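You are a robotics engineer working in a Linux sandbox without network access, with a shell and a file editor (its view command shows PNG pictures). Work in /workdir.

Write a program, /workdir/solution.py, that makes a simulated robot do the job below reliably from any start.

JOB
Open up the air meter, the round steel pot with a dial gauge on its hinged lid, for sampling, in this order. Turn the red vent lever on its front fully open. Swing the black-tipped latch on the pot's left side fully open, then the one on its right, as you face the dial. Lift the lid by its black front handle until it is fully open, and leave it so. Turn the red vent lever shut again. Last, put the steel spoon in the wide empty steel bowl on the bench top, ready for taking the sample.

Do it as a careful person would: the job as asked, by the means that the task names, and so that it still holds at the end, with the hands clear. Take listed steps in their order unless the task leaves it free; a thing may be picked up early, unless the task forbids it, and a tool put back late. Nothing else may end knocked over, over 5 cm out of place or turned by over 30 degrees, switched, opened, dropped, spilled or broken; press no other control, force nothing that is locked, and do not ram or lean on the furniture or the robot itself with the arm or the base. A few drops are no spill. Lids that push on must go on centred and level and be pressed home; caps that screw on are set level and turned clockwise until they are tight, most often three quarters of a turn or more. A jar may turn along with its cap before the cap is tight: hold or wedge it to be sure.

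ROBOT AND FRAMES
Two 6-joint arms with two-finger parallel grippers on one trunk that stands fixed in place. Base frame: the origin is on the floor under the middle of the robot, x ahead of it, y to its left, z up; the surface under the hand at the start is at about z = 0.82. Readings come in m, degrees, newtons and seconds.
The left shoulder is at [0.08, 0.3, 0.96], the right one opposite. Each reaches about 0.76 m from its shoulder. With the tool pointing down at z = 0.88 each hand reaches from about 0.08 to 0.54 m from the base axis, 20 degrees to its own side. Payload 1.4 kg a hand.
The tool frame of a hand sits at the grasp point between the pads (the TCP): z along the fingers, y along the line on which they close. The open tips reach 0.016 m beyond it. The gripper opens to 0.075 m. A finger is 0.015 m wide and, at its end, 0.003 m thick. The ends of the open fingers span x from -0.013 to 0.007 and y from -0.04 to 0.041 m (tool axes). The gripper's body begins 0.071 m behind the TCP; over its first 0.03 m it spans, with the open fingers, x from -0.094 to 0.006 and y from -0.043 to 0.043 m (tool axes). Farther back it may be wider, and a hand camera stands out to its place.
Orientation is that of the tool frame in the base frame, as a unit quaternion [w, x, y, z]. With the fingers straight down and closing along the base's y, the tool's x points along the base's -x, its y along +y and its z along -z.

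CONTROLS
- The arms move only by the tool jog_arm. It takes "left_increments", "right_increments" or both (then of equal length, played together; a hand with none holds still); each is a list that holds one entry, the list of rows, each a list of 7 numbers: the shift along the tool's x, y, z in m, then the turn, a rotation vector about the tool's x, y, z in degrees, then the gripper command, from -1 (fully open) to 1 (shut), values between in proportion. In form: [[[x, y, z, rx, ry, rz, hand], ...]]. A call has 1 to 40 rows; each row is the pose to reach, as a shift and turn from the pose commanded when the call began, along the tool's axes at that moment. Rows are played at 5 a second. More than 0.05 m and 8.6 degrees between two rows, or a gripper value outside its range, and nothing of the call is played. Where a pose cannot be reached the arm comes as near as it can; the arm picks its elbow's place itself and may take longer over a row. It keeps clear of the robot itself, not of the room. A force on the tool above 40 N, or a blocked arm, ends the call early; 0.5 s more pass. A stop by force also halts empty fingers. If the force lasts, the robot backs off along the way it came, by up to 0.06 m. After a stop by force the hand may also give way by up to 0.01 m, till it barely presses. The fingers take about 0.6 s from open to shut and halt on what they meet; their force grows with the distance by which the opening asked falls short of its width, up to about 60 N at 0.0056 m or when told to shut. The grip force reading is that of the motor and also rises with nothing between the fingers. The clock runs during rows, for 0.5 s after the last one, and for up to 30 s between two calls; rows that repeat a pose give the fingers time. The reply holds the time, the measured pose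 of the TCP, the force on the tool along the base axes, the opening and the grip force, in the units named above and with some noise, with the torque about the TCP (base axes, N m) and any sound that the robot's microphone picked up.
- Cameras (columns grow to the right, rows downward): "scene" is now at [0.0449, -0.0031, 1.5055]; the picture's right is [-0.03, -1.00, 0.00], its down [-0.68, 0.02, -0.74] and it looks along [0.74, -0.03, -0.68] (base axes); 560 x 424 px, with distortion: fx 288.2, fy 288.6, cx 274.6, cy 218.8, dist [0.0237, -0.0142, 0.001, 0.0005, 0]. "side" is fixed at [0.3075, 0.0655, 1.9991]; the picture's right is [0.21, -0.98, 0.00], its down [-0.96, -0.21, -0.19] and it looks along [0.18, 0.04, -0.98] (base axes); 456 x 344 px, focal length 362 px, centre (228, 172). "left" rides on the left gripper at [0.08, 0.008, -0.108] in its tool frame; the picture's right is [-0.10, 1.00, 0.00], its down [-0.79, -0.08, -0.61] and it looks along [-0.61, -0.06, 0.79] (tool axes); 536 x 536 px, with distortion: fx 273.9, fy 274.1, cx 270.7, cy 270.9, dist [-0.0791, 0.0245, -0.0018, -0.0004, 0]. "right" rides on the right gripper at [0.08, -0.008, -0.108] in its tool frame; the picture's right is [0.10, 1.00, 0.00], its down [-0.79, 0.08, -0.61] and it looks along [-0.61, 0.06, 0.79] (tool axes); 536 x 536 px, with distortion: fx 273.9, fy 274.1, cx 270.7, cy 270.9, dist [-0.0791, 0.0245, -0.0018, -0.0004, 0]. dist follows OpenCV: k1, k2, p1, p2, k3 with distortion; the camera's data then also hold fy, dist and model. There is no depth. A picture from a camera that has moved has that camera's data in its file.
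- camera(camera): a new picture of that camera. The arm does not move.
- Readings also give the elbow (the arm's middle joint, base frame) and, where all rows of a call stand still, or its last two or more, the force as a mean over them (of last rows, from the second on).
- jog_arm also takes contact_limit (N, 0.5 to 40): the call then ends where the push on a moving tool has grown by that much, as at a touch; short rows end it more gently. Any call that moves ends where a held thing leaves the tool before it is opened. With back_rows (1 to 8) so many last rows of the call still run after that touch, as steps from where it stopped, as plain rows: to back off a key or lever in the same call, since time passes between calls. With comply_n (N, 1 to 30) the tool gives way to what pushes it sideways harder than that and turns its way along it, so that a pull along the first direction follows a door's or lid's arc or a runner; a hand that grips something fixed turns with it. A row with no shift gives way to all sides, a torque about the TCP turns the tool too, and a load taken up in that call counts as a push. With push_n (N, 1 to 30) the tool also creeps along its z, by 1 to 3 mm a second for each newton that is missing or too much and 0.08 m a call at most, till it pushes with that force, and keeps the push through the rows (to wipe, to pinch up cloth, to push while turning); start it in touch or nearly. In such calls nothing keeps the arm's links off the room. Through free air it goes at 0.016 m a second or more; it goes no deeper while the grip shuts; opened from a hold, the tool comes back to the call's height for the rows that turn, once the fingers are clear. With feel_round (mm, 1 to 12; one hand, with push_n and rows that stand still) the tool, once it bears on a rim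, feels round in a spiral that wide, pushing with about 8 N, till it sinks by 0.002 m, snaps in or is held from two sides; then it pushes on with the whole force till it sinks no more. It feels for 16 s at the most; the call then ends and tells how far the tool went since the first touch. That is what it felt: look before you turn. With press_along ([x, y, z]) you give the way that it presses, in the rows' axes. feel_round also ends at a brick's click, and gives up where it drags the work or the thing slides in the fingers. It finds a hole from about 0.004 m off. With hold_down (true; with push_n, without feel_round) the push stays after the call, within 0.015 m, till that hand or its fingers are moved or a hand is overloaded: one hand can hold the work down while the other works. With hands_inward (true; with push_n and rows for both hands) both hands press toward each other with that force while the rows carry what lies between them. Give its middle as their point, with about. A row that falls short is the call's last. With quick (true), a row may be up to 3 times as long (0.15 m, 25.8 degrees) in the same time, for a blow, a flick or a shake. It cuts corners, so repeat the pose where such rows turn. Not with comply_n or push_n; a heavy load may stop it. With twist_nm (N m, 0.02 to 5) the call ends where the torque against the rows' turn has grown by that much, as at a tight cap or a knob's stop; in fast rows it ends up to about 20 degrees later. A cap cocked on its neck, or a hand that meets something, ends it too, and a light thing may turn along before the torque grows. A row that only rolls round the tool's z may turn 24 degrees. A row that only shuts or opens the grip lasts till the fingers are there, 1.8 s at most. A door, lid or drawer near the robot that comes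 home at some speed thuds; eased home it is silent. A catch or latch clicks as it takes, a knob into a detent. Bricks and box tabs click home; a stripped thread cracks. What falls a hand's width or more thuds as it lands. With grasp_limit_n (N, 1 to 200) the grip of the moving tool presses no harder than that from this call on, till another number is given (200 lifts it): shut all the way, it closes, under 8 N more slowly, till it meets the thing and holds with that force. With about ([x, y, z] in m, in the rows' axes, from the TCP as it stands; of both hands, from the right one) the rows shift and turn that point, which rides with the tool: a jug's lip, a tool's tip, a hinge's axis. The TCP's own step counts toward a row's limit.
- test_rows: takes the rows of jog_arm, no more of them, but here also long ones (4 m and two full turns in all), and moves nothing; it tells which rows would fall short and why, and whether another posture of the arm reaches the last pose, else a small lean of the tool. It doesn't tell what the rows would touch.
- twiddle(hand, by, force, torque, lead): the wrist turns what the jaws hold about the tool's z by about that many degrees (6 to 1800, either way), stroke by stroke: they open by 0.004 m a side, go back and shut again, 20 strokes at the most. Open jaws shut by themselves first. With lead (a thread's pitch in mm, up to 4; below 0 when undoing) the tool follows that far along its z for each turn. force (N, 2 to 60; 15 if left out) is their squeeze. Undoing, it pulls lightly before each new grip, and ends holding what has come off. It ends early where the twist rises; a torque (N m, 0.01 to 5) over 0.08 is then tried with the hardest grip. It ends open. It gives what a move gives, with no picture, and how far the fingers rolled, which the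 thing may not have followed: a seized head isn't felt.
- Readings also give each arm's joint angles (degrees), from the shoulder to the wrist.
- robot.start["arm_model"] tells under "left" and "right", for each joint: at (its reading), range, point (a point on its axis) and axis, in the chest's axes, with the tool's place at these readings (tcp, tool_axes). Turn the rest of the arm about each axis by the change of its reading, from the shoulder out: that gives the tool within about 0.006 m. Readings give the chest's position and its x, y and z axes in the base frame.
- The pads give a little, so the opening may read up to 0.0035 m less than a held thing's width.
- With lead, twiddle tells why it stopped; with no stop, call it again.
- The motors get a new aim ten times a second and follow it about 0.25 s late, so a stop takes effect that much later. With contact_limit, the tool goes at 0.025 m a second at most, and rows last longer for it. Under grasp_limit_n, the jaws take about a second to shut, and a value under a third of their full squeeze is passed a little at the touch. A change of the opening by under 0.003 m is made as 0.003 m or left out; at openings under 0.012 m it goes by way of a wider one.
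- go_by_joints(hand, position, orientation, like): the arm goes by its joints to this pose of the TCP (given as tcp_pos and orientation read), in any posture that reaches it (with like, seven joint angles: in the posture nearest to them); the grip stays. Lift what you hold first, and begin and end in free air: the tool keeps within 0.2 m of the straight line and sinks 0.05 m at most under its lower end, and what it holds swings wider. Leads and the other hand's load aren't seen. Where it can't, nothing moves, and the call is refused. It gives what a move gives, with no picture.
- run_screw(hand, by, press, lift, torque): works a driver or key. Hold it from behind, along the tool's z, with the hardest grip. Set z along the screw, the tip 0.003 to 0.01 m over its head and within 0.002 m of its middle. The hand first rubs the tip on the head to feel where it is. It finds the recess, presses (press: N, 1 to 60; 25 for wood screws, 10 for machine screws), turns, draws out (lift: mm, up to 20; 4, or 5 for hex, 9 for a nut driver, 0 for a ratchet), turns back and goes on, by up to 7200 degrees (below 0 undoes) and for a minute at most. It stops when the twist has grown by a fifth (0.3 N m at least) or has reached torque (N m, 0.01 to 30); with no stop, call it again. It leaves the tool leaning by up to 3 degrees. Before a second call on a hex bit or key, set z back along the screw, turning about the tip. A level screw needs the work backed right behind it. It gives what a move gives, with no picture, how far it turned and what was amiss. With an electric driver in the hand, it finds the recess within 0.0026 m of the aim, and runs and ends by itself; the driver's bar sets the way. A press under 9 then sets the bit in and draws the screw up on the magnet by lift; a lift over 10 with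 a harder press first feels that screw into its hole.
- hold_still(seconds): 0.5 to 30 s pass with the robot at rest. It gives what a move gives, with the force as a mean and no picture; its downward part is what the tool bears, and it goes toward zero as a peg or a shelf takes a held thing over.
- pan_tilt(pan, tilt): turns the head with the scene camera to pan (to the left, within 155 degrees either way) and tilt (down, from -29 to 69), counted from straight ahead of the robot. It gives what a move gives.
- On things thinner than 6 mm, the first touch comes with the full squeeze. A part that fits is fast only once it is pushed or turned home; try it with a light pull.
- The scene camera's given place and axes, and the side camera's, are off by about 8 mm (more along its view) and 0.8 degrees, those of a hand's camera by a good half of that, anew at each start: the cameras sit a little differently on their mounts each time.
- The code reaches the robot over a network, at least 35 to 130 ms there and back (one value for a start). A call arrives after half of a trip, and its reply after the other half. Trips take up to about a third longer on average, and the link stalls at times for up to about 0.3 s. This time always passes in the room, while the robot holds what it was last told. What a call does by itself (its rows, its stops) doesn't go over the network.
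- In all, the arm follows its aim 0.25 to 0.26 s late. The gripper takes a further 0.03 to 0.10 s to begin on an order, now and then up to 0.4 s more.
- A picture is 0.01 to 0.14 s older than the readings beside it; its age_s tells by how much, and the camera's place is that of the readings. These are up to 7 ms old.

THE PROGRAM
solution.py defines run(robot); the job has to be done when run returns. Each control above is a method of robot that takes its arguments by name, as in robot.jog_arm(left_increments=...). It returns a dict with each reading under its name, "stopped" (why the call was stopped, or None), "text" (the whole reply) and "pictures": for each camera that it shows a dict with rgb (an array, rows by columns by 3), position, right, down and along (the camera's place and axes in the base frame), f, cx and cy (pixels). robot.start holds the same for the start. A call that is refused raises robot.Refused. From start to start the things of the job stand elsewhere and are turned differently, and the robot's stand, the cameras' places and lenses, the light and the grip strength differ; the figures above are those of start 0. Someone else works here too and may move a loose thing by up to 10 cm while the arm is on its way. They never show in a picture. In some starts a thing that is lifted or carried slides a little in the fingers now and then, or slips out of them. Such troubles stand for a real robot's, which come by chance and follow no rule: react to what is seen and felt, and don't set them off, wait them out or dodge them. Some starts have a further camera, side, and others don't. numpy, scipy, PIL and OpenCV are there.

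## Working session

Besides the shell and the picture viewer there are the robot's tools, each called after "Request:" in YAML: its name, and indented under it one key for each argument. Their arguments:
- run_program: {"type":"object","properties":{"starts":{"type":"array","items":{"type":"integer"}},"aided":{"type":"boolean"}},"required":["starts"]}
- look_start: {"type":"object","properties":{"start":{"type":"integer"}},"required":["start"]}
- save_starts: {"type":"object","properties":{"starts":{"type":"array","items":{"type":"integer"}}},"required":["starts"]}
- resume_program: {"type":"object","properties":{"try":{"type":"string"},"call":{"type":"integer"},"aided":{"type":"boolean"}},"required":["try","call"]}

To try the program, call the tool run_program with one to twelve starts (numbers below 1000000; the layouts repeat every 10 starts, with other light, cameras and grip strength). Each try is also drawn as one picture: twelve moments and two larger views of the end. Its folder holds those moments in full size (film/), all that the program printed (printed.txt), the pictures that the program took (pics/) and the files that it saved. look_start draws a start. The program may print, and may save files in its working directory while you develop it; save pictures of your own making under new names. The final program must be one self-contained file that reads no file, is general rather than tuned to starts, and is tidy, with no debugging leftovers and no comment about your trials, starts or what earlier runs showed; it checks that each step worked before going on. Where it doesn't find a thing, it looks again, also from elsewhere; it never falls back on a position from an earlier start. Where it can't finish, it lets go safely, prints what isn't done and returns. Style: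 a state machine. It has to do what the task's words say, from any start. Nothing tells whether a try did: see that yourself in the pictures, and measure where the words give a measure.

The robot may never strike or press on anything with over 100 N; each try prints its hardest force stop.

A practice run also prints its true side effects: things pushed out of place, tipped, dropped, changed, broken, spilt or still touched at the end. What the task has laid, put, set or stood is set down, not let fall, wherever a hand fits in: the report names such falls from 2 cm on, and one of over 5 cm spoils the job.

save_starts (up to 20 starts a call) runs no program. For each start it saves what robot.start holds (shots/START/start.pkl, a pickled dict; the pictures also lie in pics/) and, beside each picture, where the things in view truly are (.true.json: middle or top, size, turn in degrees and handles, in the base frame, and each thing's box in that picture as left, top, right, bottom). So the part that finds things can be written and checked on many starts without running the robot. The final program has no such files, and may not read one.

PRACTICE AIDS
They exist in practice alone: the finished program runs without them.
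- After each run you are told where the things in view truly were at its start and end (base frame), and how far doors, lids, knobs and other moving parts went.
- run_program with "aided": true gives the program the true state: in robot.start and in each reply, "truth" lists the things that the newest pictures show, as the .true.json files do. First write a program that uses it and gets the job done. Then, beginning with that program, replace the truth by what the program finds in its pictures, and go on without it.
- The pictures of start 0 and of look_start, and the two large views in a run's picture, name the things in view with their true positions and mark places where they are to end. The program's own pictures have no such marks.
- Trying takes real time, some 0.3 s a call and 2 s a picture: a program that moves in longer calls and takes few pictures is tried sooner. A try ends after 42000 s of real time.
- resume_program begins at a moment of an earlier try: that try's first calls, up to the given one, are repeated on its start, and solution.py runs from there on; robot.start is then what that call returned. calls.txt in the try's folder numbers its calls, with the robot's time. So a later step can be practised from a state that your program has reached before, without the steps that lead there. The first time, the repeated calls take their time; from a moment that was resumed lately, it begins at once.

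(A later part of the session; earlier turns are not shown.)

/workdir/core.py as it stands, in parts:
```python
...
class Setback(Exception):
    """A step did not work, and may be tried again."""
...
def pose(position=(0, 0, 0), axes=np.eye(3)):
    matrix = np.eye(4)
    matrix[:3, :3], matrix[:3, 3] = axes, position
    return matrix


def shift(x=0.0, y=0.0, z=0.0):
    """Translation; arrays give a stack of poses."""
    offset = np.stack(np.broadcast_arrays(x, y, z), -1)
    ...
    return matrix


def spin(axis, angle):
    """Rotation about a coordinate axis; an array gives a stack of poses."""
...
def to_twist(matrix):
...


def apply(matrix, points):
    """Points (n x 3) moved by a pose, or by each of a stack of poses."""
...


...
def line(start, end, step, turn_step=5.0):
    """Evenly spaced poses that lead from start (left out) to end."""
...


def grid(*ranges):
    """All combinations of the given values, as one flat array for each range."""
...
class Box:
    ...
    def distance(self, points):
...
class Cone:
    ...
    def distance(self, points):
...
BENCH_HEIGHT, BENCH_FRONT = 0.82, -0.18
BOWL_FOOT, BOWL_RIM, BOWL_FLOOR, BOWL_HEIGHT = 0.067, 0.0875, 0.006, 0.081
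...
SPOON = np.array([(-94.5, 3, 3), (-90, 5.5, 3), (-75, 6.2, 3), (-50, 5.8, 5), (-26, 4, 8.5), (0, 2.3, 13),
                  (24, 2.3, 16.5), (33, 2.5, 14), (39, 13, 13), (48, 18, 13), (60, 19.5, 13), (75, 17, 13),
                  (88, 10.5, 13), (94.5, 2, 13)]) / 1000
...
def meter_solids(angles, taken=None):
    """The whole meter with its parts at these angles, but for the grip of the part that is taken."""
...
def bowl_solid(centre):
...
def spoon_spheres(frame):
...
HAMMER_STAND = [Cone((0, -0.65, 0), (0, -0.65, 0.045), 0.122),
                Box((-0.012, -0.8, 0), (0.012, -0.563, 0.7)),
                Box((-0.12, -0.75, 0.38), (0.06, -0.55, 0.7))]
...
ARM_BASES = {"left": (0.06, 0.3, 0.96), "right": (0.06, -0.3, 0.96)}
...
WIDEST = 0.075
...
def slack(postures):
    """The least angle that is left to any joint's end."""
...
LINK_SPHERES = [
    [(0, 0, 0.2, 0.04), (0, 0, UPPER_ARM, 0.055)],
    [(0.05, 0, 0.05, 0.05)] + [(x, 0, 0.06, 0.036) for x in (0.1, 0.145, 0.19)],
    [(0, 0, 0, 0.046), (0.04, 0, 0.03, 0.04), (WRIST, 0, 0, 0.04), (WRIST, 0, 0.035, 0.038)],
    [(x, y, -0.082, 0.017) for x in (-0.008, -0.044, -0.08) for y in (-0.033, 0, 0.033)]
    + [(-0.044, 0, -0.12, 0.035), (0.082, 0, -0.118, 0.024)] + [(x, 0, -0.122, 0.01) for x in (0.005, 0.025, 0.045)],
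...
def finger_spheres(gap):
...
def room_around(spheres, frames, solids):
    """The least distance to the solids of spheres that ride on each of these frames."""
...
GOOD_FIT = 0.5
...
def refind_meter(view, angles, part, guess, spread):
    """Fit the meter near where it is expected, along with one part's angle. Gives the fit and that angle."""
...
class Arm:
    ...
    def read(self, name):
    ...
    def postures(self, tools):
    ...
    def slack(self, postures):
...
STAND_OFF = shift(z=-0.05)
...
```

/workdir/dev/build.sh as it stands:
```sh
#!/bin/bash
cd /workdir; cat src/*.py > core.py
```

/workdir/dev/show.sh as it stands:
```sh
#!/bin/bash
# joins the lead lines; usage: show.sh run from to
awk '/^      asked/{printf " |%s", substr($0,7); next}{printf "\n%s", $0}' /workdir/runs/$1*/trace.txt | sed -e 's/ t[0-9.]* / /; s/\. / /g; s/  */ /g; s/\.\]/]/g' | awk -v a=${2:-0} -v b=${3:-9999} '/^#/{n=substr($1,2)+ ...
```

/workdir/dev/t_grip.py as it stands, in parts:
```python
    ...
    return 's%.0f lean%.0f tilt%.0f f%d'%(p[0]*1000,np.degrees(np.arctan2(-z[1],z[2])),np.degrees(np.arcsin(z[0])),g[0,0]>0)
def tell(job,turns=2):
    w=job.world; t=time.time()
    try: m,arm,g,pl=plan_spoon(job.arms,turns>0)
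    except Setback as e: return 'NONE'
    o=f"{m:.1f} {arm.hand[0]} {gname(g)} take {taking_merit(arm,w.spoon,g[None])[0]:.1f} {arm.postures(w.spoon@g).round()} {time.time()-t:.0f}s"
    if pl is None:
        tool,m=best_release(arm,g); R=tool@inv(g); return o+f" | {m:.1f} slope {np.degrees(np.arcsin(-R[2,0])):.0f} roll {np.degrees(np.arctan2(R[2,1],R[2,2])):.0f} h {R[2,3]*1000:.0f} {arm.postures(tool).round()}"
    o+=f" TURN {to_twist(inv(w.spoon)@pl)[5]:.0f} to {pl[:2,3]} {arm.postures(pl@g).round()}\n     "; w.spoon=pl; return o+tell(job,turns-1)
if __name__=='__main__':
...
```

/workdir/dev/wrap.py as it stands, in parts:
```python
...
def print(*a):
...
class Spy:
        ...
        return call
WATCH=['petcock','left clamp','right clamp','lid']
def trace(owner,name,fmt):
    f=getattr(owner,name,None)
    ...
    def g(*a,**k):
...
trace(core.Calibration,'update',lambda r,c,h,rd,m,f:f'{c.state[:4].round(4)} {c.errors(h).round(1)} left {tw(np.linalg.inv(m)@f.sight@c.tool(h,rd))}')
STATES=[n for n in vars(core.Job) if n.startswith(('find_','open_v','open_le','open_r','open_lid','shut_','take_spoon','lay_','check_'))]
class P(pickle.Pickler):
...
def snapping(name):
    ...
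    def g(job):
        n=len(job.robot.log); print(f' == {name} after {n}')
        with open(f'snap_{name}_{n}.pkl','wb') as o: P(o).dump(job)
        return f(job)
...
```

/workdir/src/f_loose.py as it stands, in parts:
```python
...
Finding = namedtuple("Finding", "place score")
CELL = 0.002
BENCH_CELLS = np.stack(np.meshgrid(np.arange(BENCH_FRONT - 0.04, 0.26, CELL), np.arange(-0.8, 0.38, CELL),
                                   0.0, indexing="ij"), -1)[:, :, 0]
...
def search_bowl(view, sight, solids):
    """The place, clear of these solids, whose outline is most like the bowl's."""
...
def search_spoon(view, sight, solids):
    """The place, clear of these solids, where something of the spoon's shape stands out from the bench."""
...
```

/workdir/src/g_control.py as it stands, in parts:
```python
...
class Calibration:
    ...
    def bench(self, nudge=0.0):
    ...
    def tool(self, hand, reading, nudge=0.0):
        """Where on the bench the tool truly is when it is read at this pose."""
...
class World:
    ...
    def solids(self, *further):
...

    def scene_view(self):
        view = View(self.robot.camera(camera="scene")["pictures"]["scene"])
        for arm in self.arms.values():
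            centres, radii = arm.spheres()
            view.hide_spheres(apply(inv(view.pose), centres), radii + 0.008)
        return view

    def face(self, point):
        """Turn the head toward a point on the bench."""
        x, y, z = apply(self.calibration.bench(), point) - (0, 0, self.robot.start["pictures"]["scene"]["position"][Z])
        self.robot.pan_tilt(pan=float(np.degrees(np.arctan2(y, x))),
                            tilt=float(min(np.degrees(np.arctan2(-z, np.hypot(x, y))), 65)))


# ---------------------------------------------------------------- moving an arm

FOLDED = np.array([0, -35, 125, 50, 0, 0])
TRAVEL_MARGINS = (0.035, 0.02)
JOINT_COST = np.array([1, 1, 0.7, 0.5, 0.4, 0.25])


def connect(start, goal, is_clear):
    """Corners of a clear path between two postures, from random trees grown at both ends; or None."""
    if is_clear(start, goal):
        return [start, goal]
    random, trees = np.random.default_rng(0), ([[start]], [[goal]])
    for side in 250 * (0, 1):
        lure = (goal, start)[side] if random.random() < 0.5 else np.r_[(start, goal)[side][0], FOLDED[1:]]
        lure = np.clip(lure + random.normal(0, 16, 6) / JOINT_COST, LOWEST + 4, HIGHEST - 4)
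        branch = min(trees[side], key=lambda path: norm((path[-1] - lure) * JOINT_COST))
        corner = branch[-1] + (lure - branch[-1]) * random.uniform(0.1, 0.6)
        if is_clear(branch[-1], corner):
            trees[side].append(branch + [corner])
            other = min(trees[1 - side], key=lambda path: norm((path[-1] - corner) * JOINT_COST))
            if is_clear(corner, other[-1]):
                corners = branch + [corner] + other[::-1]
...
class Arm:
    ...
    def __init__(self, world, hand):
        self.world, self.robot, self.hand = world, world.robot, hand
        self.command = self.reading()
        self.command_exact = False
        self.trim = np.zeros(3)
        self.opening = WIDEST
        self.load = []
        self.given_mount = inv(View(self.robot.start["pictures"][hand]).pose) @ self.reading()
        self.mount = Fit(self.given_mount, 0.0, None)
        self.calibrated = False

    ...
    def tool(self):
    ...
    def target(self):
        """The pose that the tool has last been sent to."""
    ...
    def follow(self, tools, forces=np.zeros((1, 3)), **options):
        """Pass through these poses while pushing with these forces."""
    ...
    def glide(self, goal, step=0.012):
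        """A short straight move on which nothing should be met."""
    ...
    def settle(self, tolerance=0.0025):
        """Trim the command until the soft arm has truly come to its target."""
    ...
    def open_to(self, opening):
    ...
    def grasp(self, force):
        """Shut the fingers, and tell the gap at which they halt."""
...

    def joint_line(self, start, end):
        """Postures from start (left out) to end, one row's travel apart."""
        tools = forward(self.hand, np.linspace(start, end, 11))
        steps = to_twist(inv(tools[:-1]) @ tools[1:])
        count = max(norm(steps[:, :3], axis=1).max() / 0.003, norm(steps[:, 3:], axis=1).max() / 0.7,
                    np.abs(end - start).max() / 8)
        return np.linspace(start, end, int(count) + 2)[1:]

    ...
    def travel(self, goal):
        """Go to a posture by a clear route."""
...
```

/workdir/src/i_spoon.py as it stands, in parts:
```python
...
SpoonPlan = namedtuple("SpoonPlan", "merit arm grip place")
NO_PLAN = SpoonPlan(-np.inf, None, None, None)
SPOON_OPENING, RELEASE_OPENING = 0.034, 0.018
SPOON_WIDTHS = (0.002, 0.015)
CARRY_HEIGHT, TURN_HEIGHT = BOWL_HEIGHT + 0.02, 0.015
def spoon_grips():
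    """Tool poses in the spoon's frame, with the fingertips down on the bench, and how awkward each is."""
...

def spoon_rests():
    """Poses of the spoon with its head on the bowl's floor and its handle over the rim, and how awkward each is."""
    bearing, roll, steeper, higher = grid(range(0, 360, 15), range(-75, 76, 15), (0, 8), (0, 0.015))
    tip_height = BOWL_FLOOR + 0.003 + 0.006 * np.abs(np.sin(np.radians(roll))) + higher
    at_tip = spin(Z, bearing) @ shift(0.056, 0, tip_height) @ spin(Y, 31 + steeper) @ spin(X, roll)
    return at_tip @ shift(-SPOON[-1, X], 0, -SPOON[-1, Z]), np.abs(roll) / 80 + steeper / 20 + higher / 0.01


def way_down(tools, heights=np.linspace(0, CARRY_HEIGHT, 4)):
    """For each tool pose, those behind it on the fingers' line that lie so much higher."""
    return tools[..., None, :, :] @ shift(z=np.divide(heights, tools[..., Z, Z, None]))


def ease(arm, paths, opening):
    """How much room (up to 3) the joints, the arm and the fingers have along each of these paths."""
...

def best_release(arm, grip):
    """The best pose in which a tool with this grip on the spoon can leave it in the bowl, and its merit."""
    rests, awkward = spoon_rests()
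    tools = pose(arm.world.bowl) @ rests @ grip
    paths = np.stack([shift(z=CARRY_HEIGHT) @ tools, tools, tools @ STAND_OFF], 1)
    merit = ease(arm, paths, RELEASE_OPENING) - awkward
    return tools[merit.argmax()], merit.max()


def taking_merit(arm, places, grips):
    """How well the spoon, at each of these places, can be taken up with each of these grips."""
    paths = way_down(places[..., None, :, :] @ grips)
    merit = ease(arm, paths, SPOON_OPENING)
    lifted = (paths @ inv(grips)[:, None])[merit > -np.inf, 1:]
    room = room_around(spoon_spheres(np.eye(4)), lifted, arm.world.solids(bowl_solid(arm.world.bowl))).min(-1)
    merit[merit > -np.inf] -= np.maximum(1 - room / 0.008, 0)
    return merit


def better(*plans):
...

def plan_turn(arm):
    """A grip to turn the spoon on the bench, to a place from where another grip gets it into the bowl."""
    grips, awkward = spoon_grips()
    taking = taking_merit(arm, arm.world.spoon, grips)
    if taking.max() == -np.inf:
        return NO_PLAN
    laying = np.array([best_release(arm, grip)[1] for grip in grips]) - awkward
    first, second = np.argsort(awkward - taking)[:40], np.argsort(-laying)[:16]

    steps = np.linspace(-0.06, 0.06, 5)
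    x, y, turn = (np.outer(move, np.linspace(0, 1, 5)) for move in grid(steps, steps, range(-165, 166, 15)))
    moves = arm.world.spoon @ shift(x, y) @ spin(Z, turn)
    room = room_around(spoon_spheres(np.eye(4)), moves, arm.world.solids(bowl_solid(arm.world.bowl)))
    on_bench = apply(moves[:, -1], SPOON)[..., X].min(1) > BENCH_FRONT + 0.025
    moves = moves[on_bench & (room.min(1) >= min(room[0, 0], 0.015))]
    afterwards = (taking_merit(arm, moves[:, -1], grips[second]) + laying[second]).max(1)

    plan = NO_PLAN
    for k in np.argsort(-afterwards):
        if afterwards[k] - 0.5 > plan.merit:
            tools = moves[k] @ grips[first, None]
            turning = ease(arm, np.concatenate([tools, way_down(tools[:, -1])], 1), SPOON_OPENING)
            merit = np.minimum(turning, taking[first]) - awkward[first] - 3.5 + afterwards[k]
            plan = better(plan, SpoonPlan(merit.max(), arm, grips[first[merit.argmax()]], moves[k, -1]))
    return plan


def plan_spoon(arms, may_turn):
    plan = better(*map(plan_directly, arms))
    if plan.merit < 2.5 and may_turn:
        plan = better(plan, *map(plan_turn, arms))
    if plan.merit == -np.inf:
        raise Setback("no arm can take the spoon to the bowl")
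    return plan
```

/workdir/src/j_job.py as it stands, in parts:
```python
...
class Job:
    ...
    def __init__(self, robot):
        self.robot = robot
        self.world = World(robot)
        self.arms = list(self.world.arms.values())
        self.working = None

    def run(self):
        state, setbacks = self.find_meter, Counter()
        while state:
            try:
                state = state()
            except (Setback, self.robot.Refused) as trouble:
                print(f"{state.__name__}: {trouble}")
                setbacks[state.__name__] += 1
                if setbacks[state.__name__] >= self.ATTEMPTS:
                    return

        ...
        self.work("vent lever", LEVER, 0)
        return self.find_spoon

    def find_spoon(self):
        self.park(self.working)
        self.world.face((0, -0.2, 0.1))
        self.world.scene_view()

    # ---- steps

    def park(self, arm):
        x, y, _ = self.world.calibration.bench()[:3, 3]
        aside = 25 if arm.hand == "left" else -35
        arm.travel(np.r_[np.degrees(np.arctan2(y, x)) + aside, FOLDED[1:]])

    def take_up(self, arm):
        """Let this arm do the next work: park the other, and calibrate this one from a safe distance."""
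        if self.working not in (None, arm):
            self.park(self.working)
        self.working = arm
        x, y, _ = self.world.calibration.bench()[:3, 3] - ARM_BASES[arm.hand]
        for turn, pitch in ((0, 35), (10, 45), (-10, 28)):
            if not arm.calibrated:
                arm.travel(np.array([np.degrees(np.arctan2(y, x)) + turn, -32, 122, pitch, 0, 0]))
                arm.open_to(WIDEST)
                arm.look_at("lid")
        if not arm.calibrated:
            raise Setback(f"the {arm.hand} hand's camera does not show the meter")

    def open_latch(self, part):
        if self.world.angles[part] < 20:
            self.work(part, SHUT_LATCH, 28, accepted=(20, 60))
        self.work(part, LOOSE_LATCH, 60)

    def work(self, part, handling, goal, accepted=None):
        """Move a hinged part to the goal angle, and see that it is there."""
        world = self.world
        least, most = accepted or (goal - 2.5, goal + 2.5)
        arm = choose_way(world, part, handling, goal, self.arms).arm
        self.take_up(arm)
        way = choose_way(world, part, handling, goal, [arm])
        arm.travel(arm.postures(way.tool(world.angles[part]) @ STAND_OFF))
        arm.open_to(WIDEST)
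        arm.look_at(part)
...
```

```bash
cd /workdir && python - <<'E'
p='src/i_spoon.py'; s=open(p).read()
a=s.index('def spoon_rests'); b=s.index('def way_down')
s=s[:a]+'''def spoon_rests():
    """Poses of the spoon with its head on the bowl's floor and its handle over the rim, and how awkward each is."""
    off_centre, roll, steeper, higher = grid((0.056, 0.03, 0.005), range(-75, 76, 15), (0, 5, 10), (0, 0.015))
    slope = np.degrees(np.arctan2(BOWL_HEIGHT, BOWL_RIM + off_centre)) + 1.5 + steeper
    tip_height = BOWL_FLOOR + 0.003 + 0.004 * np.abs(np.sin(np.radians(roll))) + higher
    at_tip = shift(off_centre, 0, tip_height) @ spin(Y, slope) @ spin(X, roll)
    awkward = np.abs(roll) / 100 + steeper / 20 + (0.056 - off_centre) / 0.1 + higher / 0.008
    return at_tip @ shift(-SPOON[-1, X], 0, -SPOON[-1, Z]), awkward


'''+s[b:]
a=s.index('def best_release'); b=s.index('def taking_merit')
s=s[:a]+'''def best_release(arm, grip):
    """The best pose in which a tool with this grip on the spoon can leave it in the bowl, and its merit."""
    rests, awkward = spoon_rests()
    paths = np.stack([shift(z=CARRY_HEIGHT) @ rests @ grip, rests @ grip, rests @ grip @ STAND_OFF], 1)
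    hand = np.vstack([finger_spheres(RELEASE_OPENING), LINK_SPHERES[-1]])
    room = room_around(hand, paths, [bowl_solid((0, 0, 0))]).min(1)
    kept = np.argsort(np.where(room > 0.003, awkward - np.minimum(room / 0.012, 1), np.inf))[:max(np.sum(room > 0.003), 1)]
    around = pose(arm.world.bowl) @ spin(Z, np.arange(0, 360, 15))
    paths = (around[:, None] @ paths[kept, None]).reshape(-1, 3, 4, 4)
    tried = np.argsort(arm.slack(arm.postures(paths)).min(1) < 4, kind="stable")[:60]
    merit = ease(arm, paths[tried], RELEASE_OPENING) - awkward[kept[tried // len(around)]]
    return paths[tried[merit.argmax()], 1], merit.max()


'''+s[b:]
open(p,'w').write(s)
E
dev/build.sh; cd dev; time python d9.py | grep -v "both -inf"; python t_grip.py 0 2 3 4 | sed 's/\. / /g; s/  */ /g'
```

```text
308 [('s-54 lean0 tilt-27 f1', 1.5), ('s-33 lean12 tilt-27 f1', 1.4), ('s-33 lean-12 tilt-27 f1', 1.4), ('s-33 lean12 tilt-14 f1', 1.3), ('s-61 lean0 tilt-45 f0', 1.2), ('s-12 lean12 tilt-27 f1', 1.0), ('s-11 lean-25 tilt-27 f1', 1.0), ('s-33 lean12 tilt0 f1', 0.9), ('s-33 lean-12 tilt0 f1', 0.9), ('s-39 lean0 tilt-45 f0', 0.9), ('s-12 lean0 tilt-14 f1', 0.9), ('s-12 lean-12 tilt-14 f1', 0.8), ('s-59 lean0 tilt-27 f0', 0.8), ('s-12 lean-25 tilt-14 f1', 0.8), ('s-55 lean-12 tilt-27 f1', 0.8)]
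-90.0 16 after 3.5 put 2.2 both 5.1 [-0.134 -0.176] s9 lean-25 tilt36 f1 s-12 lean-25 tilt-14 f1
308 [('s-33 lean12 tilt-14 f1', 1.1), ('s-54 lean0 tilt-14 f1', 1.1), ('s-33 lean12 tilt-27 f1', 1.0), ('s-33 lean12 tilt0 f1', 0.9), ('s-60 lean0 tilt-36 f0', 0.8), ('s-11 lean-25 tilt-27 f1', 0.8), ('s-55 lean12 tilt-27 f1', 0.7), ('s-12 lean12 tilt-14 f1', 0.7), ('s-12 lean25 tilt-14 f1', 0.7), ('s-12 lean-25 tilt-14 f1', 0.6), ('s-59 lean0 tilt-27 f0', 0.6), ('s-12 lean12 tilt-27 f1', 0.5), ('s-12 lean-12 tilt-27 f1', 0.5), ('s-33 lean25 tilt-14 f1', 0.5), ('s-38 lean-12 tilt-36 f0', 0.4)]
45.0 14 after 2.8 put 2.4 both 5.2 [-0.105 -0.292] s-14 lean25 tilt27 f1 s-12 lean25 tilt-14 f1
60.0 10 after 3.6 put 2.1 both 5.3 [-0.105 -0.292] s12 lean25 tilt14 f1 s-12 lean25 tilt-14 f1
0 5.5 r s-12 lean12 tilt-14 f1 take 2.8 [ 33 42 85 38 -11 -103.] 0s | 2.8 slope 31 roll 15 h 48 [ 8 31 91 29 2 -55.]
2 5.5 r s-38 lean0 tilt-27 f0 take 3.0 [ 20 30 102 22 -4 8.] 0s | 2.7 slope 31 roll -30 h 50 [ -4 32 89 34 -5 -95.]
3 1.6 l s9 lean-12 tilt36 f1 take 2.4 [ 13 59 54 38 25 -17.] 3s | -0.4 slope 36 roll 15 h 70 [ -1 63 57 -12 -1 -2.]
4 0.4 l s12 lean25 tilt14 f1 take 2.5 [ 17 63 45 45 -11 -41.] 3s TURN 60 to [-0.109 -0.262] [ 6 53 63 43 20 -105.]
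 3.3 l s-12 lean25 tilt-14 f1 take 2.6 [ 19 51 73 30 -13 -93.] 0s | 0.9 slope 53 roll 60 h 84 [ 2 59 64 -18 22 -44.]
real	0m8.347s
user	0m8.364s
sys	0m0.188s
```

```bash
cd /workdir && python - <<'E'
p='src/i_spoon.py'; s=open(p).read()
s=s.replace('''    merit = ease(arm, paths[tried], RELEASE_OPENING) - awkward[kept[tried // len(around)]]
''','''    lowered = shift(z=np.linspace(0.03, CARRY_HEIGHT, 5)) @ paths[tried, 1, None] @ inv(grip)
    merit = ease(arm, paths[tried], RELEASE_OPENING) - awkward[kept[tried // len(around)]] - crowding(arm.world, lowered)
''')
s=s.replace('''    lifted = (paths @ inv(grips)[:, None])[merit > -np.inf, 1:]
    room = room_around(spoon_spheres(np.eye(4)), lifted, arm.world.solids(bowl_solid(arm.world.bowl))).min(-1)
    merit[merit > -np.inf] -= np.maximum(1 - room / 0.008, 0)
''','''    merit[merit > -np.inf] -= crowding(arm.world, (paths @ inv(grips)[:, None])[merit > -np.inf, 1:])
''')
s=s.replace('''def best_release(''','''def crowding(world, paths):
    """How close (1 is a touch) the spoon comes to other things along each of these paths of its own."""
    room = room_around(spoon_spheres(np.eye(4)), paths, world.solids(bowl_solid(world.bowl))).min(-1)
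    return np.maximum(1 - room / 0.012, 0) ** 2


def best_release(''')
s=s.replace('''    room = room_around(spoon_spheres(np.eye(4)), moves, arm.world.solids(bowl_solid(arm.world.bowl)))
''','')
s=s.replace("(room.min(1) >= min(room[0, 0], 0.015))","(crowding(arm.world, moves[:, 1:]) == 0)")
s=s.replace("SPOON_OPENING, RELEASE_OPENING = 0.034, 0.018","LOOK_OPENING, SPOON_OPENING, RELEASE_OPENING = 0.05, 0.034, 0.02")
open(p,'w').write(s)

p='src/f_loose.py'; s=open(p).read()
s=s.replace('''CELL = 0.002
''','''BOWL_SEEN, SPOON_SEEN = 0.42, 0.4
CELL = 0.002
''')
open(p,'w').write(s)

p='src/g_control.py'; s=open(p).read()
s=s.replace('''                            tilt=float(min(np.degrees(np.arctan2(-z, np.hypot(x, y))), 65)))
''','''                            tilt=float(min(np.degrees(np.arctan2(-z, np.hypot(x, y))), 65)))

    def survey(self, point):
        """A picture of the head's camera, turned toward a point, and the bench's sight in it."""
        self.face(point)
        view = self.scene_view()
        guess = inv(view.pose) @ self.calibration.bench()
        fit, _ = refind_meter(view, self.angles, "lid", guess, (0.012, 1.0))
        return view, fit.sight if fit.score > GOOD_FIT else guess

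    def note_bowl(self, view, sight):
        """Note where a picture shows the bowl. False if it doesn't."""
        place, score = search_bowl(view, sight, self.solids())
        if score > BOWL_SEEN:
            self.bowl = place[:3, 3]
        return score > BOWL_SEEN

    def note_spoon(self, view, sight):
        """Note where a picture shows the spoon on the bench. False if it doesn't."""
        place, score = search_spoon(view, sight, [*meter_solids(self.angles), HAMMER_STAND[0], bowl_solid(self.bowl)])
        if score > SPOON_SEEN:
            self.spoon = place
        return score > SPOON_SEEN
''')
s=s.replace('''        self.load = []
''','''        self.load = []
        self.way_out = []
''')
s=s.replace('''    def joint_line(self''','''    def withdraw(self):
        """Go back to free air by the way that was noted on leaving it."""
        while self.way_out:
            self.glide(self.way_out[0])
            del self.way_out[0]

    def joint_line(self''')
open(p,'w').write(s)

p='src/j_job.py'; s=open(p).read()
a=s.index('    def find_spoon'); b=s.index('    # ---- steps')
s=s[:a]+'''    def find_spoon(self):
        world = self.world
        self.park(self.working)
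        view, sight = world.survey((0, -0.2, 0.1))
        if world.note_bowl(view, sight) and world.note_spoon(view, sight):
            return self.take_spoon
        raise Setback("the spoon or the bowl is not to be seen")

    def take_spoon(self):
        world = self.world
        planned_for = world.spoon
        self.plan = _, arm, grip, place = plan_spoon(self.arms, True)
        self.take_up(arm)
        arm.open_to(LOOK_OPENING)
        arm.travel(arm.postures(way_down(world.spoon @ grip)[-1]))
        arm.way_out = [arm.target()]
        for height, opening in ((0.045, LOOK_OPENING), (0.022, SPOON_OPENING)):
            view, sight = arm.view()
            world.note_bowl(view, sight)
            if not world.note_spoon(view, sight):
                raise Setback("the spoon is not where it was seen")
            moved = to_twist(inv(planned_for) @ world.spoon)
            if norm(moved[:3]) > 0.025 or norm(moved[3:]) > 12 or taking_merit(arm, world.spoon, grip[None]) < 0:
                raise Setback("the spoon lies otherwise than planned for")
            arm.open_to(opening)
            arm.glide(way_down(world.spoon @ grip, [height])[0])
        arm.settle()
        descent = line(arm.target(), world.spoon @ grip, 0.005)
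        arm.follow(descent[[*range(len(descent)), -1, -1, -1]], np.outer([0] * len(descent) + [1, 2, 3], (0, 0, -1.1)))
        arm.grasp(30)
        self.check_hold(arm)
        arm.load = [spoon_spheres(inv(grip))]
        return self.lay_spoon if place is None else self.turn_spoon

    def turn_spoon(self):
        _, arm, grip, place = self.plan
        arm.glide(shift(z=TURN_HEIGHT) @ self.world.spoon @ grip)
        arm.follow(shift(z=TURN_HEIGHT) @ line(self.world.spoon, place, 0.01) @ grip)
        arm.way_out = [way_down(arm.tool())[-1]]
        self.check_hold(arm)
        arm.glide(place @ grip, 0.005)
        arm.open_to(SPOON_OPENING)
        arm.load, self.world.spoon = [], place
        arm.withdraw()
        return self.take_spoon

    def lay_spoon(self):
        world = self.world
        _, arm, grip, _ = self.plan
        arm.withdraw()
        for _ in range(3):
            self.check_hold(arm)
            planned_for = world.bowl
            release, merit = best_release(arm, grip)
            if merit == -np.inf:
                raise Setback("the spoon can't be brought into the bowl as it is held")
            arm.travel(arm.postures(shift(z=CARRY_HEIGHT) @ release))
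            if not (world.note_bowl(*arm.view()) or world.note_bowl(*world.survey(world.bowl))):
                raise Setback("the bowl is not where it was seen")
            if norm(world.bowl - planned_for) < 0.02:
                break
        release = pose(world.bowl - planned_for) @ release
        arm.way_out = [arm.target()]
        arm.glide(shift(z=0.02) @ release)
        arm.settle()
        arm.glide(release, 0.005)
        self.check_hold(arm)
        world.note_bowl(*arm.view())
        arm.open_to(RELEASE_OPENING)
        arm.load = []
        arm.glide(release @ STAND_OFF, 0.007)
        arm.withdraw()
        arm.open_to(WIDEST)
        arm.view()
        self.park(arm)
        world.survey((0, -0.2, 0.1))

    def check_hold(self, arm):
        if not SPOON_WIDTHS[0] < arm.read("finger_gap") < SPOON_WIDTHS[1]:
            raise Setback("the spoon is not in the fingers")

'''+s[b:]
s=s.replace('''                if setbacks[state.__name__] >= self.ATTEMPTS:
                    return''','''                return''')
open(p,'w').write(s)

p='dev/wrap.py'; s=open(p).read()
s=s.replace("'take_spoon','lay_','check_'))]","'take_spoon','turn_spoon','lay_','check_m'))]")
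s=s.replace("WATCH=['petcock','left clamp','right clamp','lid']","WATCH=['petcock','left clamp','right clamp','lid']\nfrom_=lambda T:None if T is None else f'{(T[:2,3]*1000).round()} {core.to_twist(T)[5]:.0f}'")
s=s.replace("STATES=[","""trace(core,'search_bowl',lambda r,*a:f'{r.score:.2f} {from_(r.place)}')
trace(core,'search_spoon',lambda r,*a:f'{r.score:.2f} {from_(r.place)}')
def gname(g):
    z=-g[:3,2]; p=g[:3,3]+z*(0.008-g[2,3])/z[2]
    return 's%.0f lean%.0f tilt%.0f f%d'%(p[0]*1000,np.degrees(np.arctan2(-z[1],z[2])),np.degrees(np.arcsin(z[0])),g[0,0]>0)
trace(core,'plan_spoon',lambda r,*a:f'{r.merit:.1f} {r.arm.hand} {gname(r.grip)} {from_(r.place)}')
STATES=[""")
s=s.replace("n=len(job.robot.log); print(f' == {name} after {n}')","n=len(job.robot.log); print(f' == {name} after {n}')\n        if 'spoon' in name: WATCH[:]=['sampling spoon']")
open(p,'w').write(s)
E
sed -i 's/^        print(f"      spoon.*DEBUG$/        print(f"      asked s {likeness[:, k].max():.2f} {alignment:.2f}")  # DEBUG/' src/f_loose.py
dev/build.sh; cat > dev/res.sh <<'E'
#!/bin/bash
# usage: res.sh runs/NNN_startS/snap_x_N.pkl  -> writes a solution.py that resumes from that snapshot
cat > /workdir/solution.py <<F
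import sys
sys.path.insert(0,'/workdir/dev')
import wrap
$2
def run(robot): wrap.run(robot,snap='/workdir/$1')
F
E
chmod +x dev/res.sh; dev/res.sh runs/009_start2/snap_find_spoon_163.pkl; sed -n '160,166p' runs/009_start2/calls.txt
```

```text
160 253.2 s jog_arm
161 254.8 s jog_arm
162 256.0 s jog_arm
163 256.1 s camera
164 262.6 s jog_arm
165 263.8 s pan_tilt
166 263.9 s camera
```

Request:
resume_program:
  try: "009_start2"
  call: 163
  aided: true

```text
start 2: the program ran to its end; ended at 318 s after 33 calls; force stops 0; side effects: none; picture: runs/010_start2/film.png
truly, at the start (base frame, m): air content meter petcock middle [0.437, 0.05, 0.983], turned to 0.0 degrees (shut 0.0, open 90.0); air content meter left clamp middle [0.58, 0.184, 1.016], turned to 0.0 degrees (shut 0.0, open 60.0); air content meter right clamp middle [0.58, -0.084, 1.016], turned to 0.0 degrees (shut 0.0, open 60.0); air content meter lid middle [0.577, 0.048, 1.082], turned to -0.0 degrees (shut 0.0, open 80.0); sampling spoon middle [0.522, -0.15, 0.829], turned 10.0 degrees; weighing bowl middle [0.578, -0.337, 0.86], turned 61.0 degrees; rag middle [0.614, 0.31, 0.826], its own corners [[0.607, 0.36, 0.821], [0.527, 0.297, 0.821], [0.576, 0.235, 0.821], [0.706, 0.276, 0.821]], 68% lying open; air content meter main valve button middle [0.54, 0.115, 1.095], slid to -0.0 (shut 0.0, open 0.004); island south second drawer middle [0.537, -0.5, 0.673], slid to 0.0 (shut 0.0, open 0.26); island south first drawer middle [0.537, 0.05, 0.673], slid to 0.0 (shut 0.0, open 0.26); air content meter gauge needle middle [0.522, 0.055, 1.16], turned to -0.0 degrees (shut 0.0, open 270.0)
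truly, at the end (base frame, m): air content meter petcock middle [0.437, 0.05, 0.983], turned to -0.0 degrees (shut 0.0, open 90.0); air content meter left clamp middle [0.58, 0.233, 0.969], turned to 60.0 degrees (shut 0.0, open 60.0); air content meter right clamp middle [0.58, -0.133, 0.969], turned to 60.0 degrees (shut 0.0, open 60.0); air content meter lid middle [0.716, 0.048, 1.194], turned to 80.0 degrees (shut 0.0, open 80.0); sampling spoon middle [0.58, -0.368, 0.875], turned 75.0 degrees; weighing bowl middle [0.578, -0.337, 0.86], turned 61.0 degrees; rag middle [0.614, 0.31, 0.826], its own corners [[0.607, 0.36, 0.821], [0.527, 0.297, 0.821], [0.576, 0.235, 0.821], [0.706, 0.276, 0.821]], 68% lying open; island south second drawer middle [0.537, -0.5, 0.673], slid to 0.0 (shut 0.0, open 0.26)
truly, parts that move: air content meter petcock turns from 0 (shut) to 90 (open) degrees: 0 at the start, 0 to 90 on the way, -0 at the end; air content meter left clamp turns from 0 (shut) to 60 (open) degrees: 0 at the start, 0 to 60 on the way, 60 at the end; air content meter right clamp turns from 0 (shut) to 60 (open) degrees: 0 at the start, 0 to 60 on the way, 60 at the end; air content meter lid turns from 0 (shut) to 80 (open) degrees: -0 at the start, -0 to 80 on the way, 80 at the end; air content meter main valve button slides from 0 (shut) to 4 (open) mm: -0 at the start, -0 to -0 on the way, -0 at the end; island south second drawer slides from 0 (shut) to 260 (open) mm: 0 at the start, 0 to 0 on the way, 0 at the end; island south first drawer slides from 0 (shut) to 260 (open) mm: 0 at the start, 0 to 0 on the way, 0 at the end; air content meter gauge needle turns from 0 (shut) to 270 (open) degrees: -0 at the start, -0 to -0 on the way, 0 at the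 end
```

```bash
cd /workdir && dev/show.sh 010 | cut -c1-200; ls runs/010_start2/pics/*.png | tail -8; python dev/mont.py tmp/m.png 3 0.8 $(ls runs/010_start2/pics/*.png | tail -6)
```

```text
 == find_spoon after 163
#164 travel l p[-304 366 194] e[-2 1 -3] r[1 1 -0] F[1 -0 -2] gap75.0/0 T spoon=[0.522, -0.15, 0.829]/10.0/0 
#165 face T spoon=[0.522, -0.15, 0.829]/10.0/0 
#166 scene_view T spoon=[0.522, -0.15, 0.829]/10.0/0 
 refind_meter 0.80 lid 80.0->79.5 [ 3.9 -7.6 12.7] [0.3 0.9 0.4] (2.1s)
 search_bowl 0.77 [ -8 -386] 0 (0.3s) |asked s 0.70 0.39 |asked s 0.56 0.37 |asked s 0.48 0.38 |asked s 0.40 0.14
 search_spoon 0.54 [ -59 -204] 7 (3.0s)
 == take_spoon after 166
 plan_spoon 5.5 right s-38 lean0 tilt-27 f0 None (0.6s)
#167 travel l p[-304 366 194] e[-2 1 -3] r[1 1 -0] F[1 -0 -1] gap75.0/0 T spoon=[0.522, -0.15, 0.829]/10.0/0 
#168 open_to r p[-296 -469 197] e[3 0 -0] r[0 -1 0] F[1 1 1] gap49.8/0 T spoon=[0.522, -0.15, 0.829]/10.0/0 
#169 travel r p[-154 -215 119] e[-2 0 2] r[-0 0 0] F[-3 -2 -1] gap49.8/0 T spoon=[0.522, -0.15, 0.829]/10.0/0 
#170 view T spoon=[0.522, -0.15, 0.829]/10.0/0 
 search_bowl 0.65 [ -6 -382] 0 (0.3s) |asked s 0.63 0.56 |asked s 0.55 0.47 |asked s 0.49 0.54 |asked s 0.41 0.36
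 search_spoon 0.60 [ -57 -198] 11 (2.7s)
#171 glide r p[-120 -209 67] e[-0 1 6] r[-0 -1 -0] F[-1 -1 2] gap49.8/0 T spoon=[0.522, -0.15, 0.829]/10.0/0 
#172 view T spoon=[0.522, -0.15, 0.829]/10.0/0 
 search_bowl 0.60 [ -6 -381] 0 (0.3s) |asked s 0.68 0.63 |asked s 0.57 0.50 |asked s 0.57 0.62 |asked s 0.38 0.44
 search_spoon 0.65 [ -54 -199] 11 (2.8s)
#173 open_to r p[-120 -209 66] e[0 0 5] r[0 -1 -0] F[-0 -0 2] gap33.8/0 T spoon=[0.522, -0.15, 0.829]/10.0/0 
#174 glide r p[-109 -210 40] e[-3 -0 3] r[-0 -0 -0] F[1 0 1] gap33.8/0 T spoon=[0.522, -0.15, 0.829]/10.0/0 
#175 settle r p[-108 -210 35] e[-5 -1 -0] r[-0 0 -0] F[-4 -2 0] gap33.8/0 T spoon=[0.522, -0.15, 0.829]/10.0/0 
#176 settle r p[-103 -209 39] e[-3 -0 1] r[0 -1 -0] F[-3 -1 -0] gap33.8/0 T spoon=[0.522, -0.15, 0.829]/10.0/0 
#177 settle r p[-103 -208 39] e[0 0 3] r[0 -1 -0] F[1 1 2] gap33.8/0 T spoon=[0.522, -0.15, 0.829]/10.0/0 
#178 take_spoon r p[-97 -207 16] e[4 2 13] r[1 -2 -0] F[-6 -2 4] gap33.8/0 T spoon=[0.522, -0.15, 0.829]/10.0/0 
#179 grasp r p[-97 -206 16] e[4 4 13] r[1 -2 -0] F[-4 -2 3] gap9.2/29 T spoon=[0.522, -0.149, 0.829]/10.0/0 
 == lay_spoon after 179
#180 glide r p[-150 -218 107] e[-1 -3 -9] r[-0 1 0] F[-0 1 -5] gap9.4/29 T spoon=[0.47, -0.163, 0.917]/7.0/2 
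#181 travel r p[-24 -438 186] e[-1 1 1] r[0 0 -0] F[-8 1 -3] gap9.2/30 T spoon=[0.568, -0.361, 0.977]/72.0/43 
#182 view T spoon=[0.568, -0.361, 0.977]/72.0/43 
 search_bowl 0.63 [ -2 -386] 0 (0.3s)
#183 glide r p[-22 -443 109] e[-3 1 5] r[0 -0 -0] F[0 1 3] gap9.2/30 T spoon=[0.569, -0.366, 0.9]/72.0/44 
#184 settle r p[-20 -443 100] e[-4 1 2] r[0 0 -0] F[-1 0 1] gap9.2/29 T spoon=[0.571, -0.366, 0.891]/73.0/43 
#185 settle r p[-20 -443 100] e[-5 1 -1] r[0 0 -0] F[-5 0 -2] gap9.2/30 T spoon=[0.571, -0.366, 0.891]/73.0/43 
#186 settle r p[-16 -443 105] e[-3 1 0] r[0 0 -0] F[-5 1 -1] gap9.2/29 T spoon=[0.575, -0.366, 0.896]/72.0/44 
#187 glide r p[-14 -443 88] e[-1 1 3] r[0 0 -0] F[0 1 1] gap9.2/29 T spoon=[0.576, -0.367, 0.879]/72.0/44 
#188 view T spoon=[0.576, -0.367, 0.879]/72.0/44 
 search_bowl 0.54 [ -1 -386] 0 (0.3s)
#189 open_to r p[-14 -443 88] e[-1 1 3] r[0 0 -0] F[0 1 2] gap20.2/0 T spoon=[0.58, -0.368, 0.875]/75.0/38 
#190 glide r p[-34 -440 122] e[1 -2 -7] r[0 1 -0] F[2 -1 -1] gap20.2/0 T spoon=[0.58, -0.368, 0.875]/75.0/38 
#191 glide r p[-19 -439 188] e[-1 -0 2] r[0 -0 0] F[-7 -0 -3] gap20.2/0 T spoon=[0.58, -0.368, 0.875]/75.0/38 
#192 open_to r p[-18 -439 189] e[-1 -0 3] r[0 -0 0] F[-4 0 -2] gap75.0/0 T spoon=[0.58, -0.368, 0.875]/75.0/38 
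#193 view T spoon=[0.58, -0.368, 0.875]/75.0/38 
#194 travel r p[-300 -469 197] e[-1 1 1] r[-0 1 1] F[1 2 3] gap75.0/0 T spoon=[0.58, -0.368, 0.875]/75.0/38 
#195 face T spoon=[0.58, -0.368, 0.875]/75.0/38 
#196 scene_view T spoon=[0.58, -0.368, 0.875]/75.0/38 
 refind_meter 0.80 lid 80.0->80.0 [ 4.2 -5.4 13.4] [0.5 0.8 0.4] (1.7s)
runs/010_start2/pics/195_left.png
runs/010_start2/pics/199_scene.png
runs/010_start2/pics/203_right.png
runs/010_start2/pics/206_right.png
runs/010_start2/pics/217_right.png
runs/010_start2/pics/223_right.png
runs/010_start2/pics/229_right.png
runs/010_start2/pics/232_scene.png
```

View /workdir/tmp/m.png

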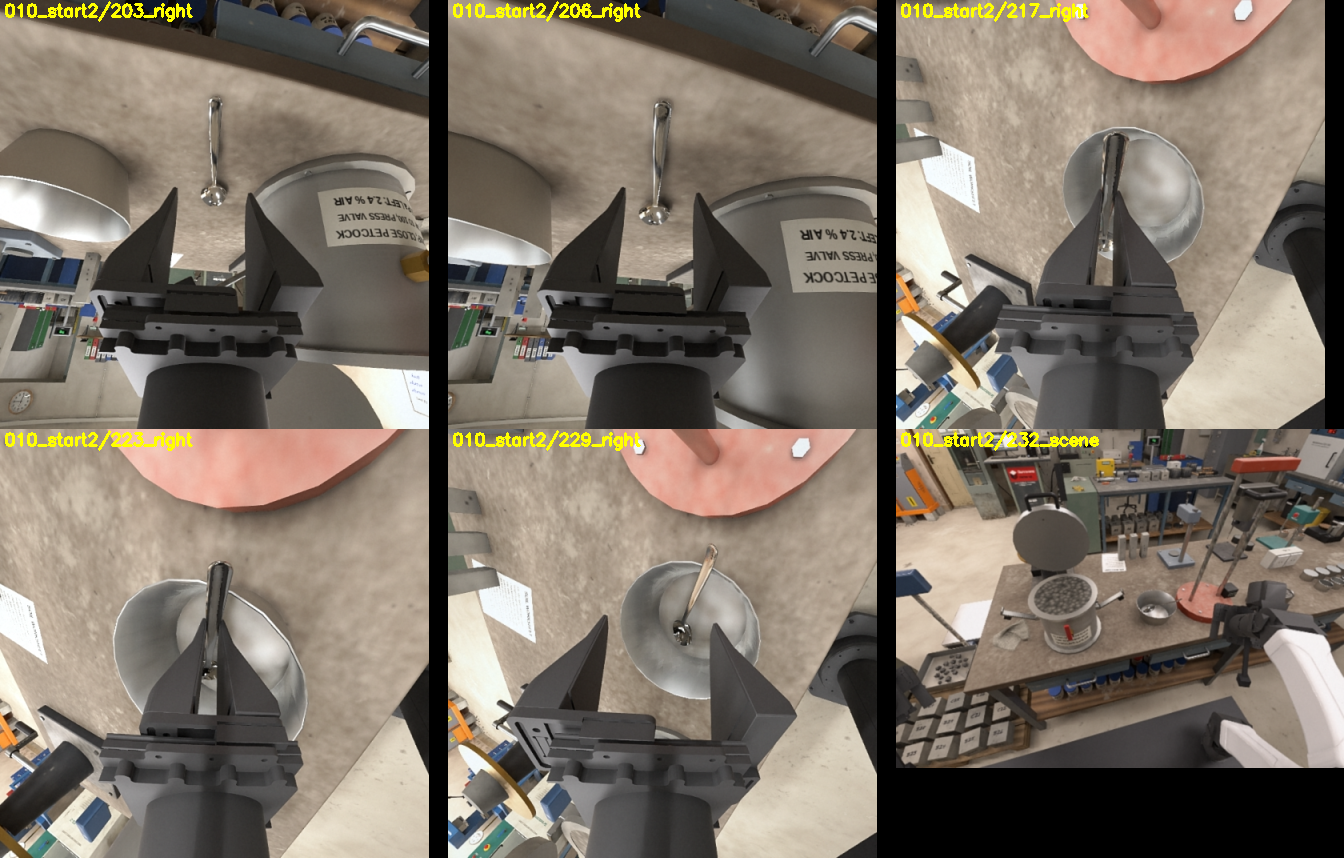

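```bash
cd /workdir && python - <<'E'
p='src/i_spoon.py'; s=open(p).read()
s=s.replace("awkward = np.abs(roll) / 100 + steeper / 20 + (0.056 - off_centre) / 0.1 + higher / 0.008","awkward = np.abs(roll) / 100 + steeper / 15 + (0.056 - off_centre) / 0.015 + higher / 0.01")
s=s.replace("grid((0.056, 0.03, 0.005), range(-75, 76, 15), (0, 5, 10), (0, 0.015))","grid((0.056, 0.04), range(-75, 76, 15), (0, 5, 10), (0, 0.008, 0.016))")
a=s.index('def crowding'); b=s.index('def best_release')
s=s[:a]+'''def spoon_room(places, solids):
    return room_around(spoon_spheres(np.eye(4)), places, solids)


def crowding(paths, solids):
    """How close (1 is a touch) the spoon comes to the solids along each of these paths of its own."""
    return np.maximum(1 - spoon_room(paths, solids).min(-1) / 0.012, 0) ** 2


'''+s[b:]
s=s.replace("""    merit = ease(arm, paths[tried], RELEASE_OPENING) - awkward[kept[tried // len(around)]] - crowding(arm.world, lowered)
""","""    merit = (ease(arm, paths[tried], RELEASE_OPENING) - awkward[kept[tried // len(around)]]
             - crowding(lowered, arm.world.solids()))
""")
s=s.replace("""    merit[merit > -np.inf] -= crowding(arm.world, (paths @ inv(grips)[:, None])[merit > -np.inf, 1:])
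""","""    lifted = (paths @ inv(grips)[:, None])[merit > -np.inf, 1:]
    merit[merit > -np.inf] -= crowding(lifted, arm.world.solids_and_bowl())
""")
s=s.replace("arm.world.solids(bowl_solid(arm.world.bowl))","arm.world.solids_and_bowl()")
a=s.index('def plan_turn')
s=s[:a]+'''def plan_turn(arm):
    """A grip that turns the spoon on the bench, so that it lies freer and with its handle more toward the arm."""
    world, solids = arm.world, arm.world.solids_and_bowl()
    grips, awkward = spoon_grips()
    taking = taking_merit(arm, world.spoon, grips)
    tried = np.argsort(awkward - taking)[:40]

    steps = (0, -0.03, 0.03, -0.06, 0.06, -0.09, 0.09)
    x, y, turn = (np.outer(move, np.linspace(0, 1, 5)) for move in grid(steps, steps, range(-165, 166, 15)))
    moves = world.spoon @ shift(x, y) @ spin(Z, turn)
    to_arm = apply(inv(world.calibration.bench() @ moves), [ARM_BASES[arm.hand]])[..., 0, :2]
    handy = (np.abs(np.arctan2(to_arm[..., Y], to_arm[..., X])) - 5 * np.maximum(norm(to_arm, axis=-1), 0.45)
             + np.minimum(distance(solids, moves[..., :3, 3] + (0, 0, 0.12)) / 0.1, 1))
    gain = 2 * (handy[:, -1] - handy[:, 0])
    on_bench = apply(moves[:, -1], SPOON)[..., X].min(1) > BENCH_FRONT + 0.02
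    gain[~on_bench | (crowding(moves[:, 1:], solids) > 0) | (gain < 0.5)] = -np.inf

    plan = NO_PLAN
    for k in np.argsort(-gain):
        if gain[k] + (taking - awkward).max() > plan.merit:
            tools = moves[k] @ grips[tried, None]
            turning = ease(arm, np.concatenate([tools, way_down(tools[:, -1])], 1), SPOON_OPENING)
            merit = np.minimum(turning, taking[tried]) - awkward[tried] + gain[k]
            plan = better(plan, SpoonPlan(merit.max(), arm, grips[tried[merit.argmax()]], moves[k, -1]))
    return plan


def plan_spoon(arms, turns_made):
    """Straight into the bowl if that is easy enough, by a measure that is eased after each turn."""
    plan = better(*map(plan_directly, arms))
    if plan.merit < 3.6 - 0.3 * turns_made ** 3 and turns_made < 4:
        turn = better(*map(plan_turn, arms))
        plan = plan if turn is NO_PLAN else turn
    if plan is NO_PLAN:
        raise Setback("no arm can take the spoon to the bowl")
    return plan


'''
open(p,'w').write(s)
p='src/g_control.py'; s=open(p).read()
s=s.replace('''    def scene_view(self):''','''    def solids_and_bowl(self):
        return self.solids(bowl_solid(self.bowl))

    def scene_view(self):''')
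open(p,'w').write(s)
p='src/j_job.py'; s=open(p).read()
s=s.replace("plan_spoon(self.arms, True)","plan_spoon(self.arms, self.turns)").replace("        self.working = None\n","        self.working = None\n        self.plan, self.turns = NO_PLAN, 0\n",1)
s=s.replace("        arm.load, self.world.spoon = [], place\n","        arm.load, self.world.spoon = [], place\n        self.turns += 1\n")
open(p,'w').write(s)
E
dev/build.sh; cd dev; sed -i 's/def tell(job,turns=2)/def tell(job,turns=0)/; s/plan_spoon(job.arms,turns>0)/plan_spoon(job.arms,turns)/; s/tell(job,turns-1)/tell(job,turns+1)/' t_grip.py;  python t_grip.py 0 1 2 3 4 9| sed 's/\. / /g; s/  */ /g'
```

```text
0 5.5 r s-12 lean12 tilt-14 f1 take 2.8 [ 33 42 85 38 -11 -103.] 1s | 2.8 slope 31 roll 15 h 48 [ 8 31 91 29 2 -55.]
1 4.9 r s14 lean-25 tilt0 f1 take 2.7 [21 40 89 26 -1 92.] 0s | 2.7 slope 31 roll 0 h 46 [ -4 16 118 6 1 34.]
2 5.5 r s-38 lean0 tilt-27 f0 take 3.0 [ 20 30 102 22 -4 8.] 0s | 2.7 slope 31 roll -30 h 50 [ -4 32 89 34 -5 -95.]
3 5.0 l s-15 lean-25 tilt45 f1 take 2.3 [10 63 52 30 38 -8.] 1s TURN -90 to [-0.134 -0.176] [ 22 34 107 1 -35 69.]
 2.5 l s-12 lean-25 tilt-14 f1 take 2.7 [ 2 57 60 52 26 51.] 1s | 0.1 slope 41 roll -45 h 75 [ -4 57 63 -5 -12 57.]
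4 4.9 l s12 lean25 tilt14 f1 take 2.5 [ 17 63 45 45 -11 -41.] 1s TURN 60 to [-0.116 -0.202] [ 12 43 82 33 18 -100.]
 3.9 l s-17 lean25 tilt-0 f0 take 2.8 [10 44 82 29 5 79.] 1s TURN 30 to [-0.144 -0.19 ] [ 6 46 78 38 18 47.]
 1.0 l s-59 lean12 tilt-27 f0 take 2.9 [ 22 32 98 25 -17 59.] 1s | -0.7 slope 34 roll 60 h 68 [ 1 59 61 -0 13 109.]
9 4.9 r s-37 lean0 tilt-14 f0 take 2.2 [ 24 37 87 49 12 -59.] 1s | 2.7 slope 31 roll 15 h 48 [ -4 24 100 42 17 94.]
```

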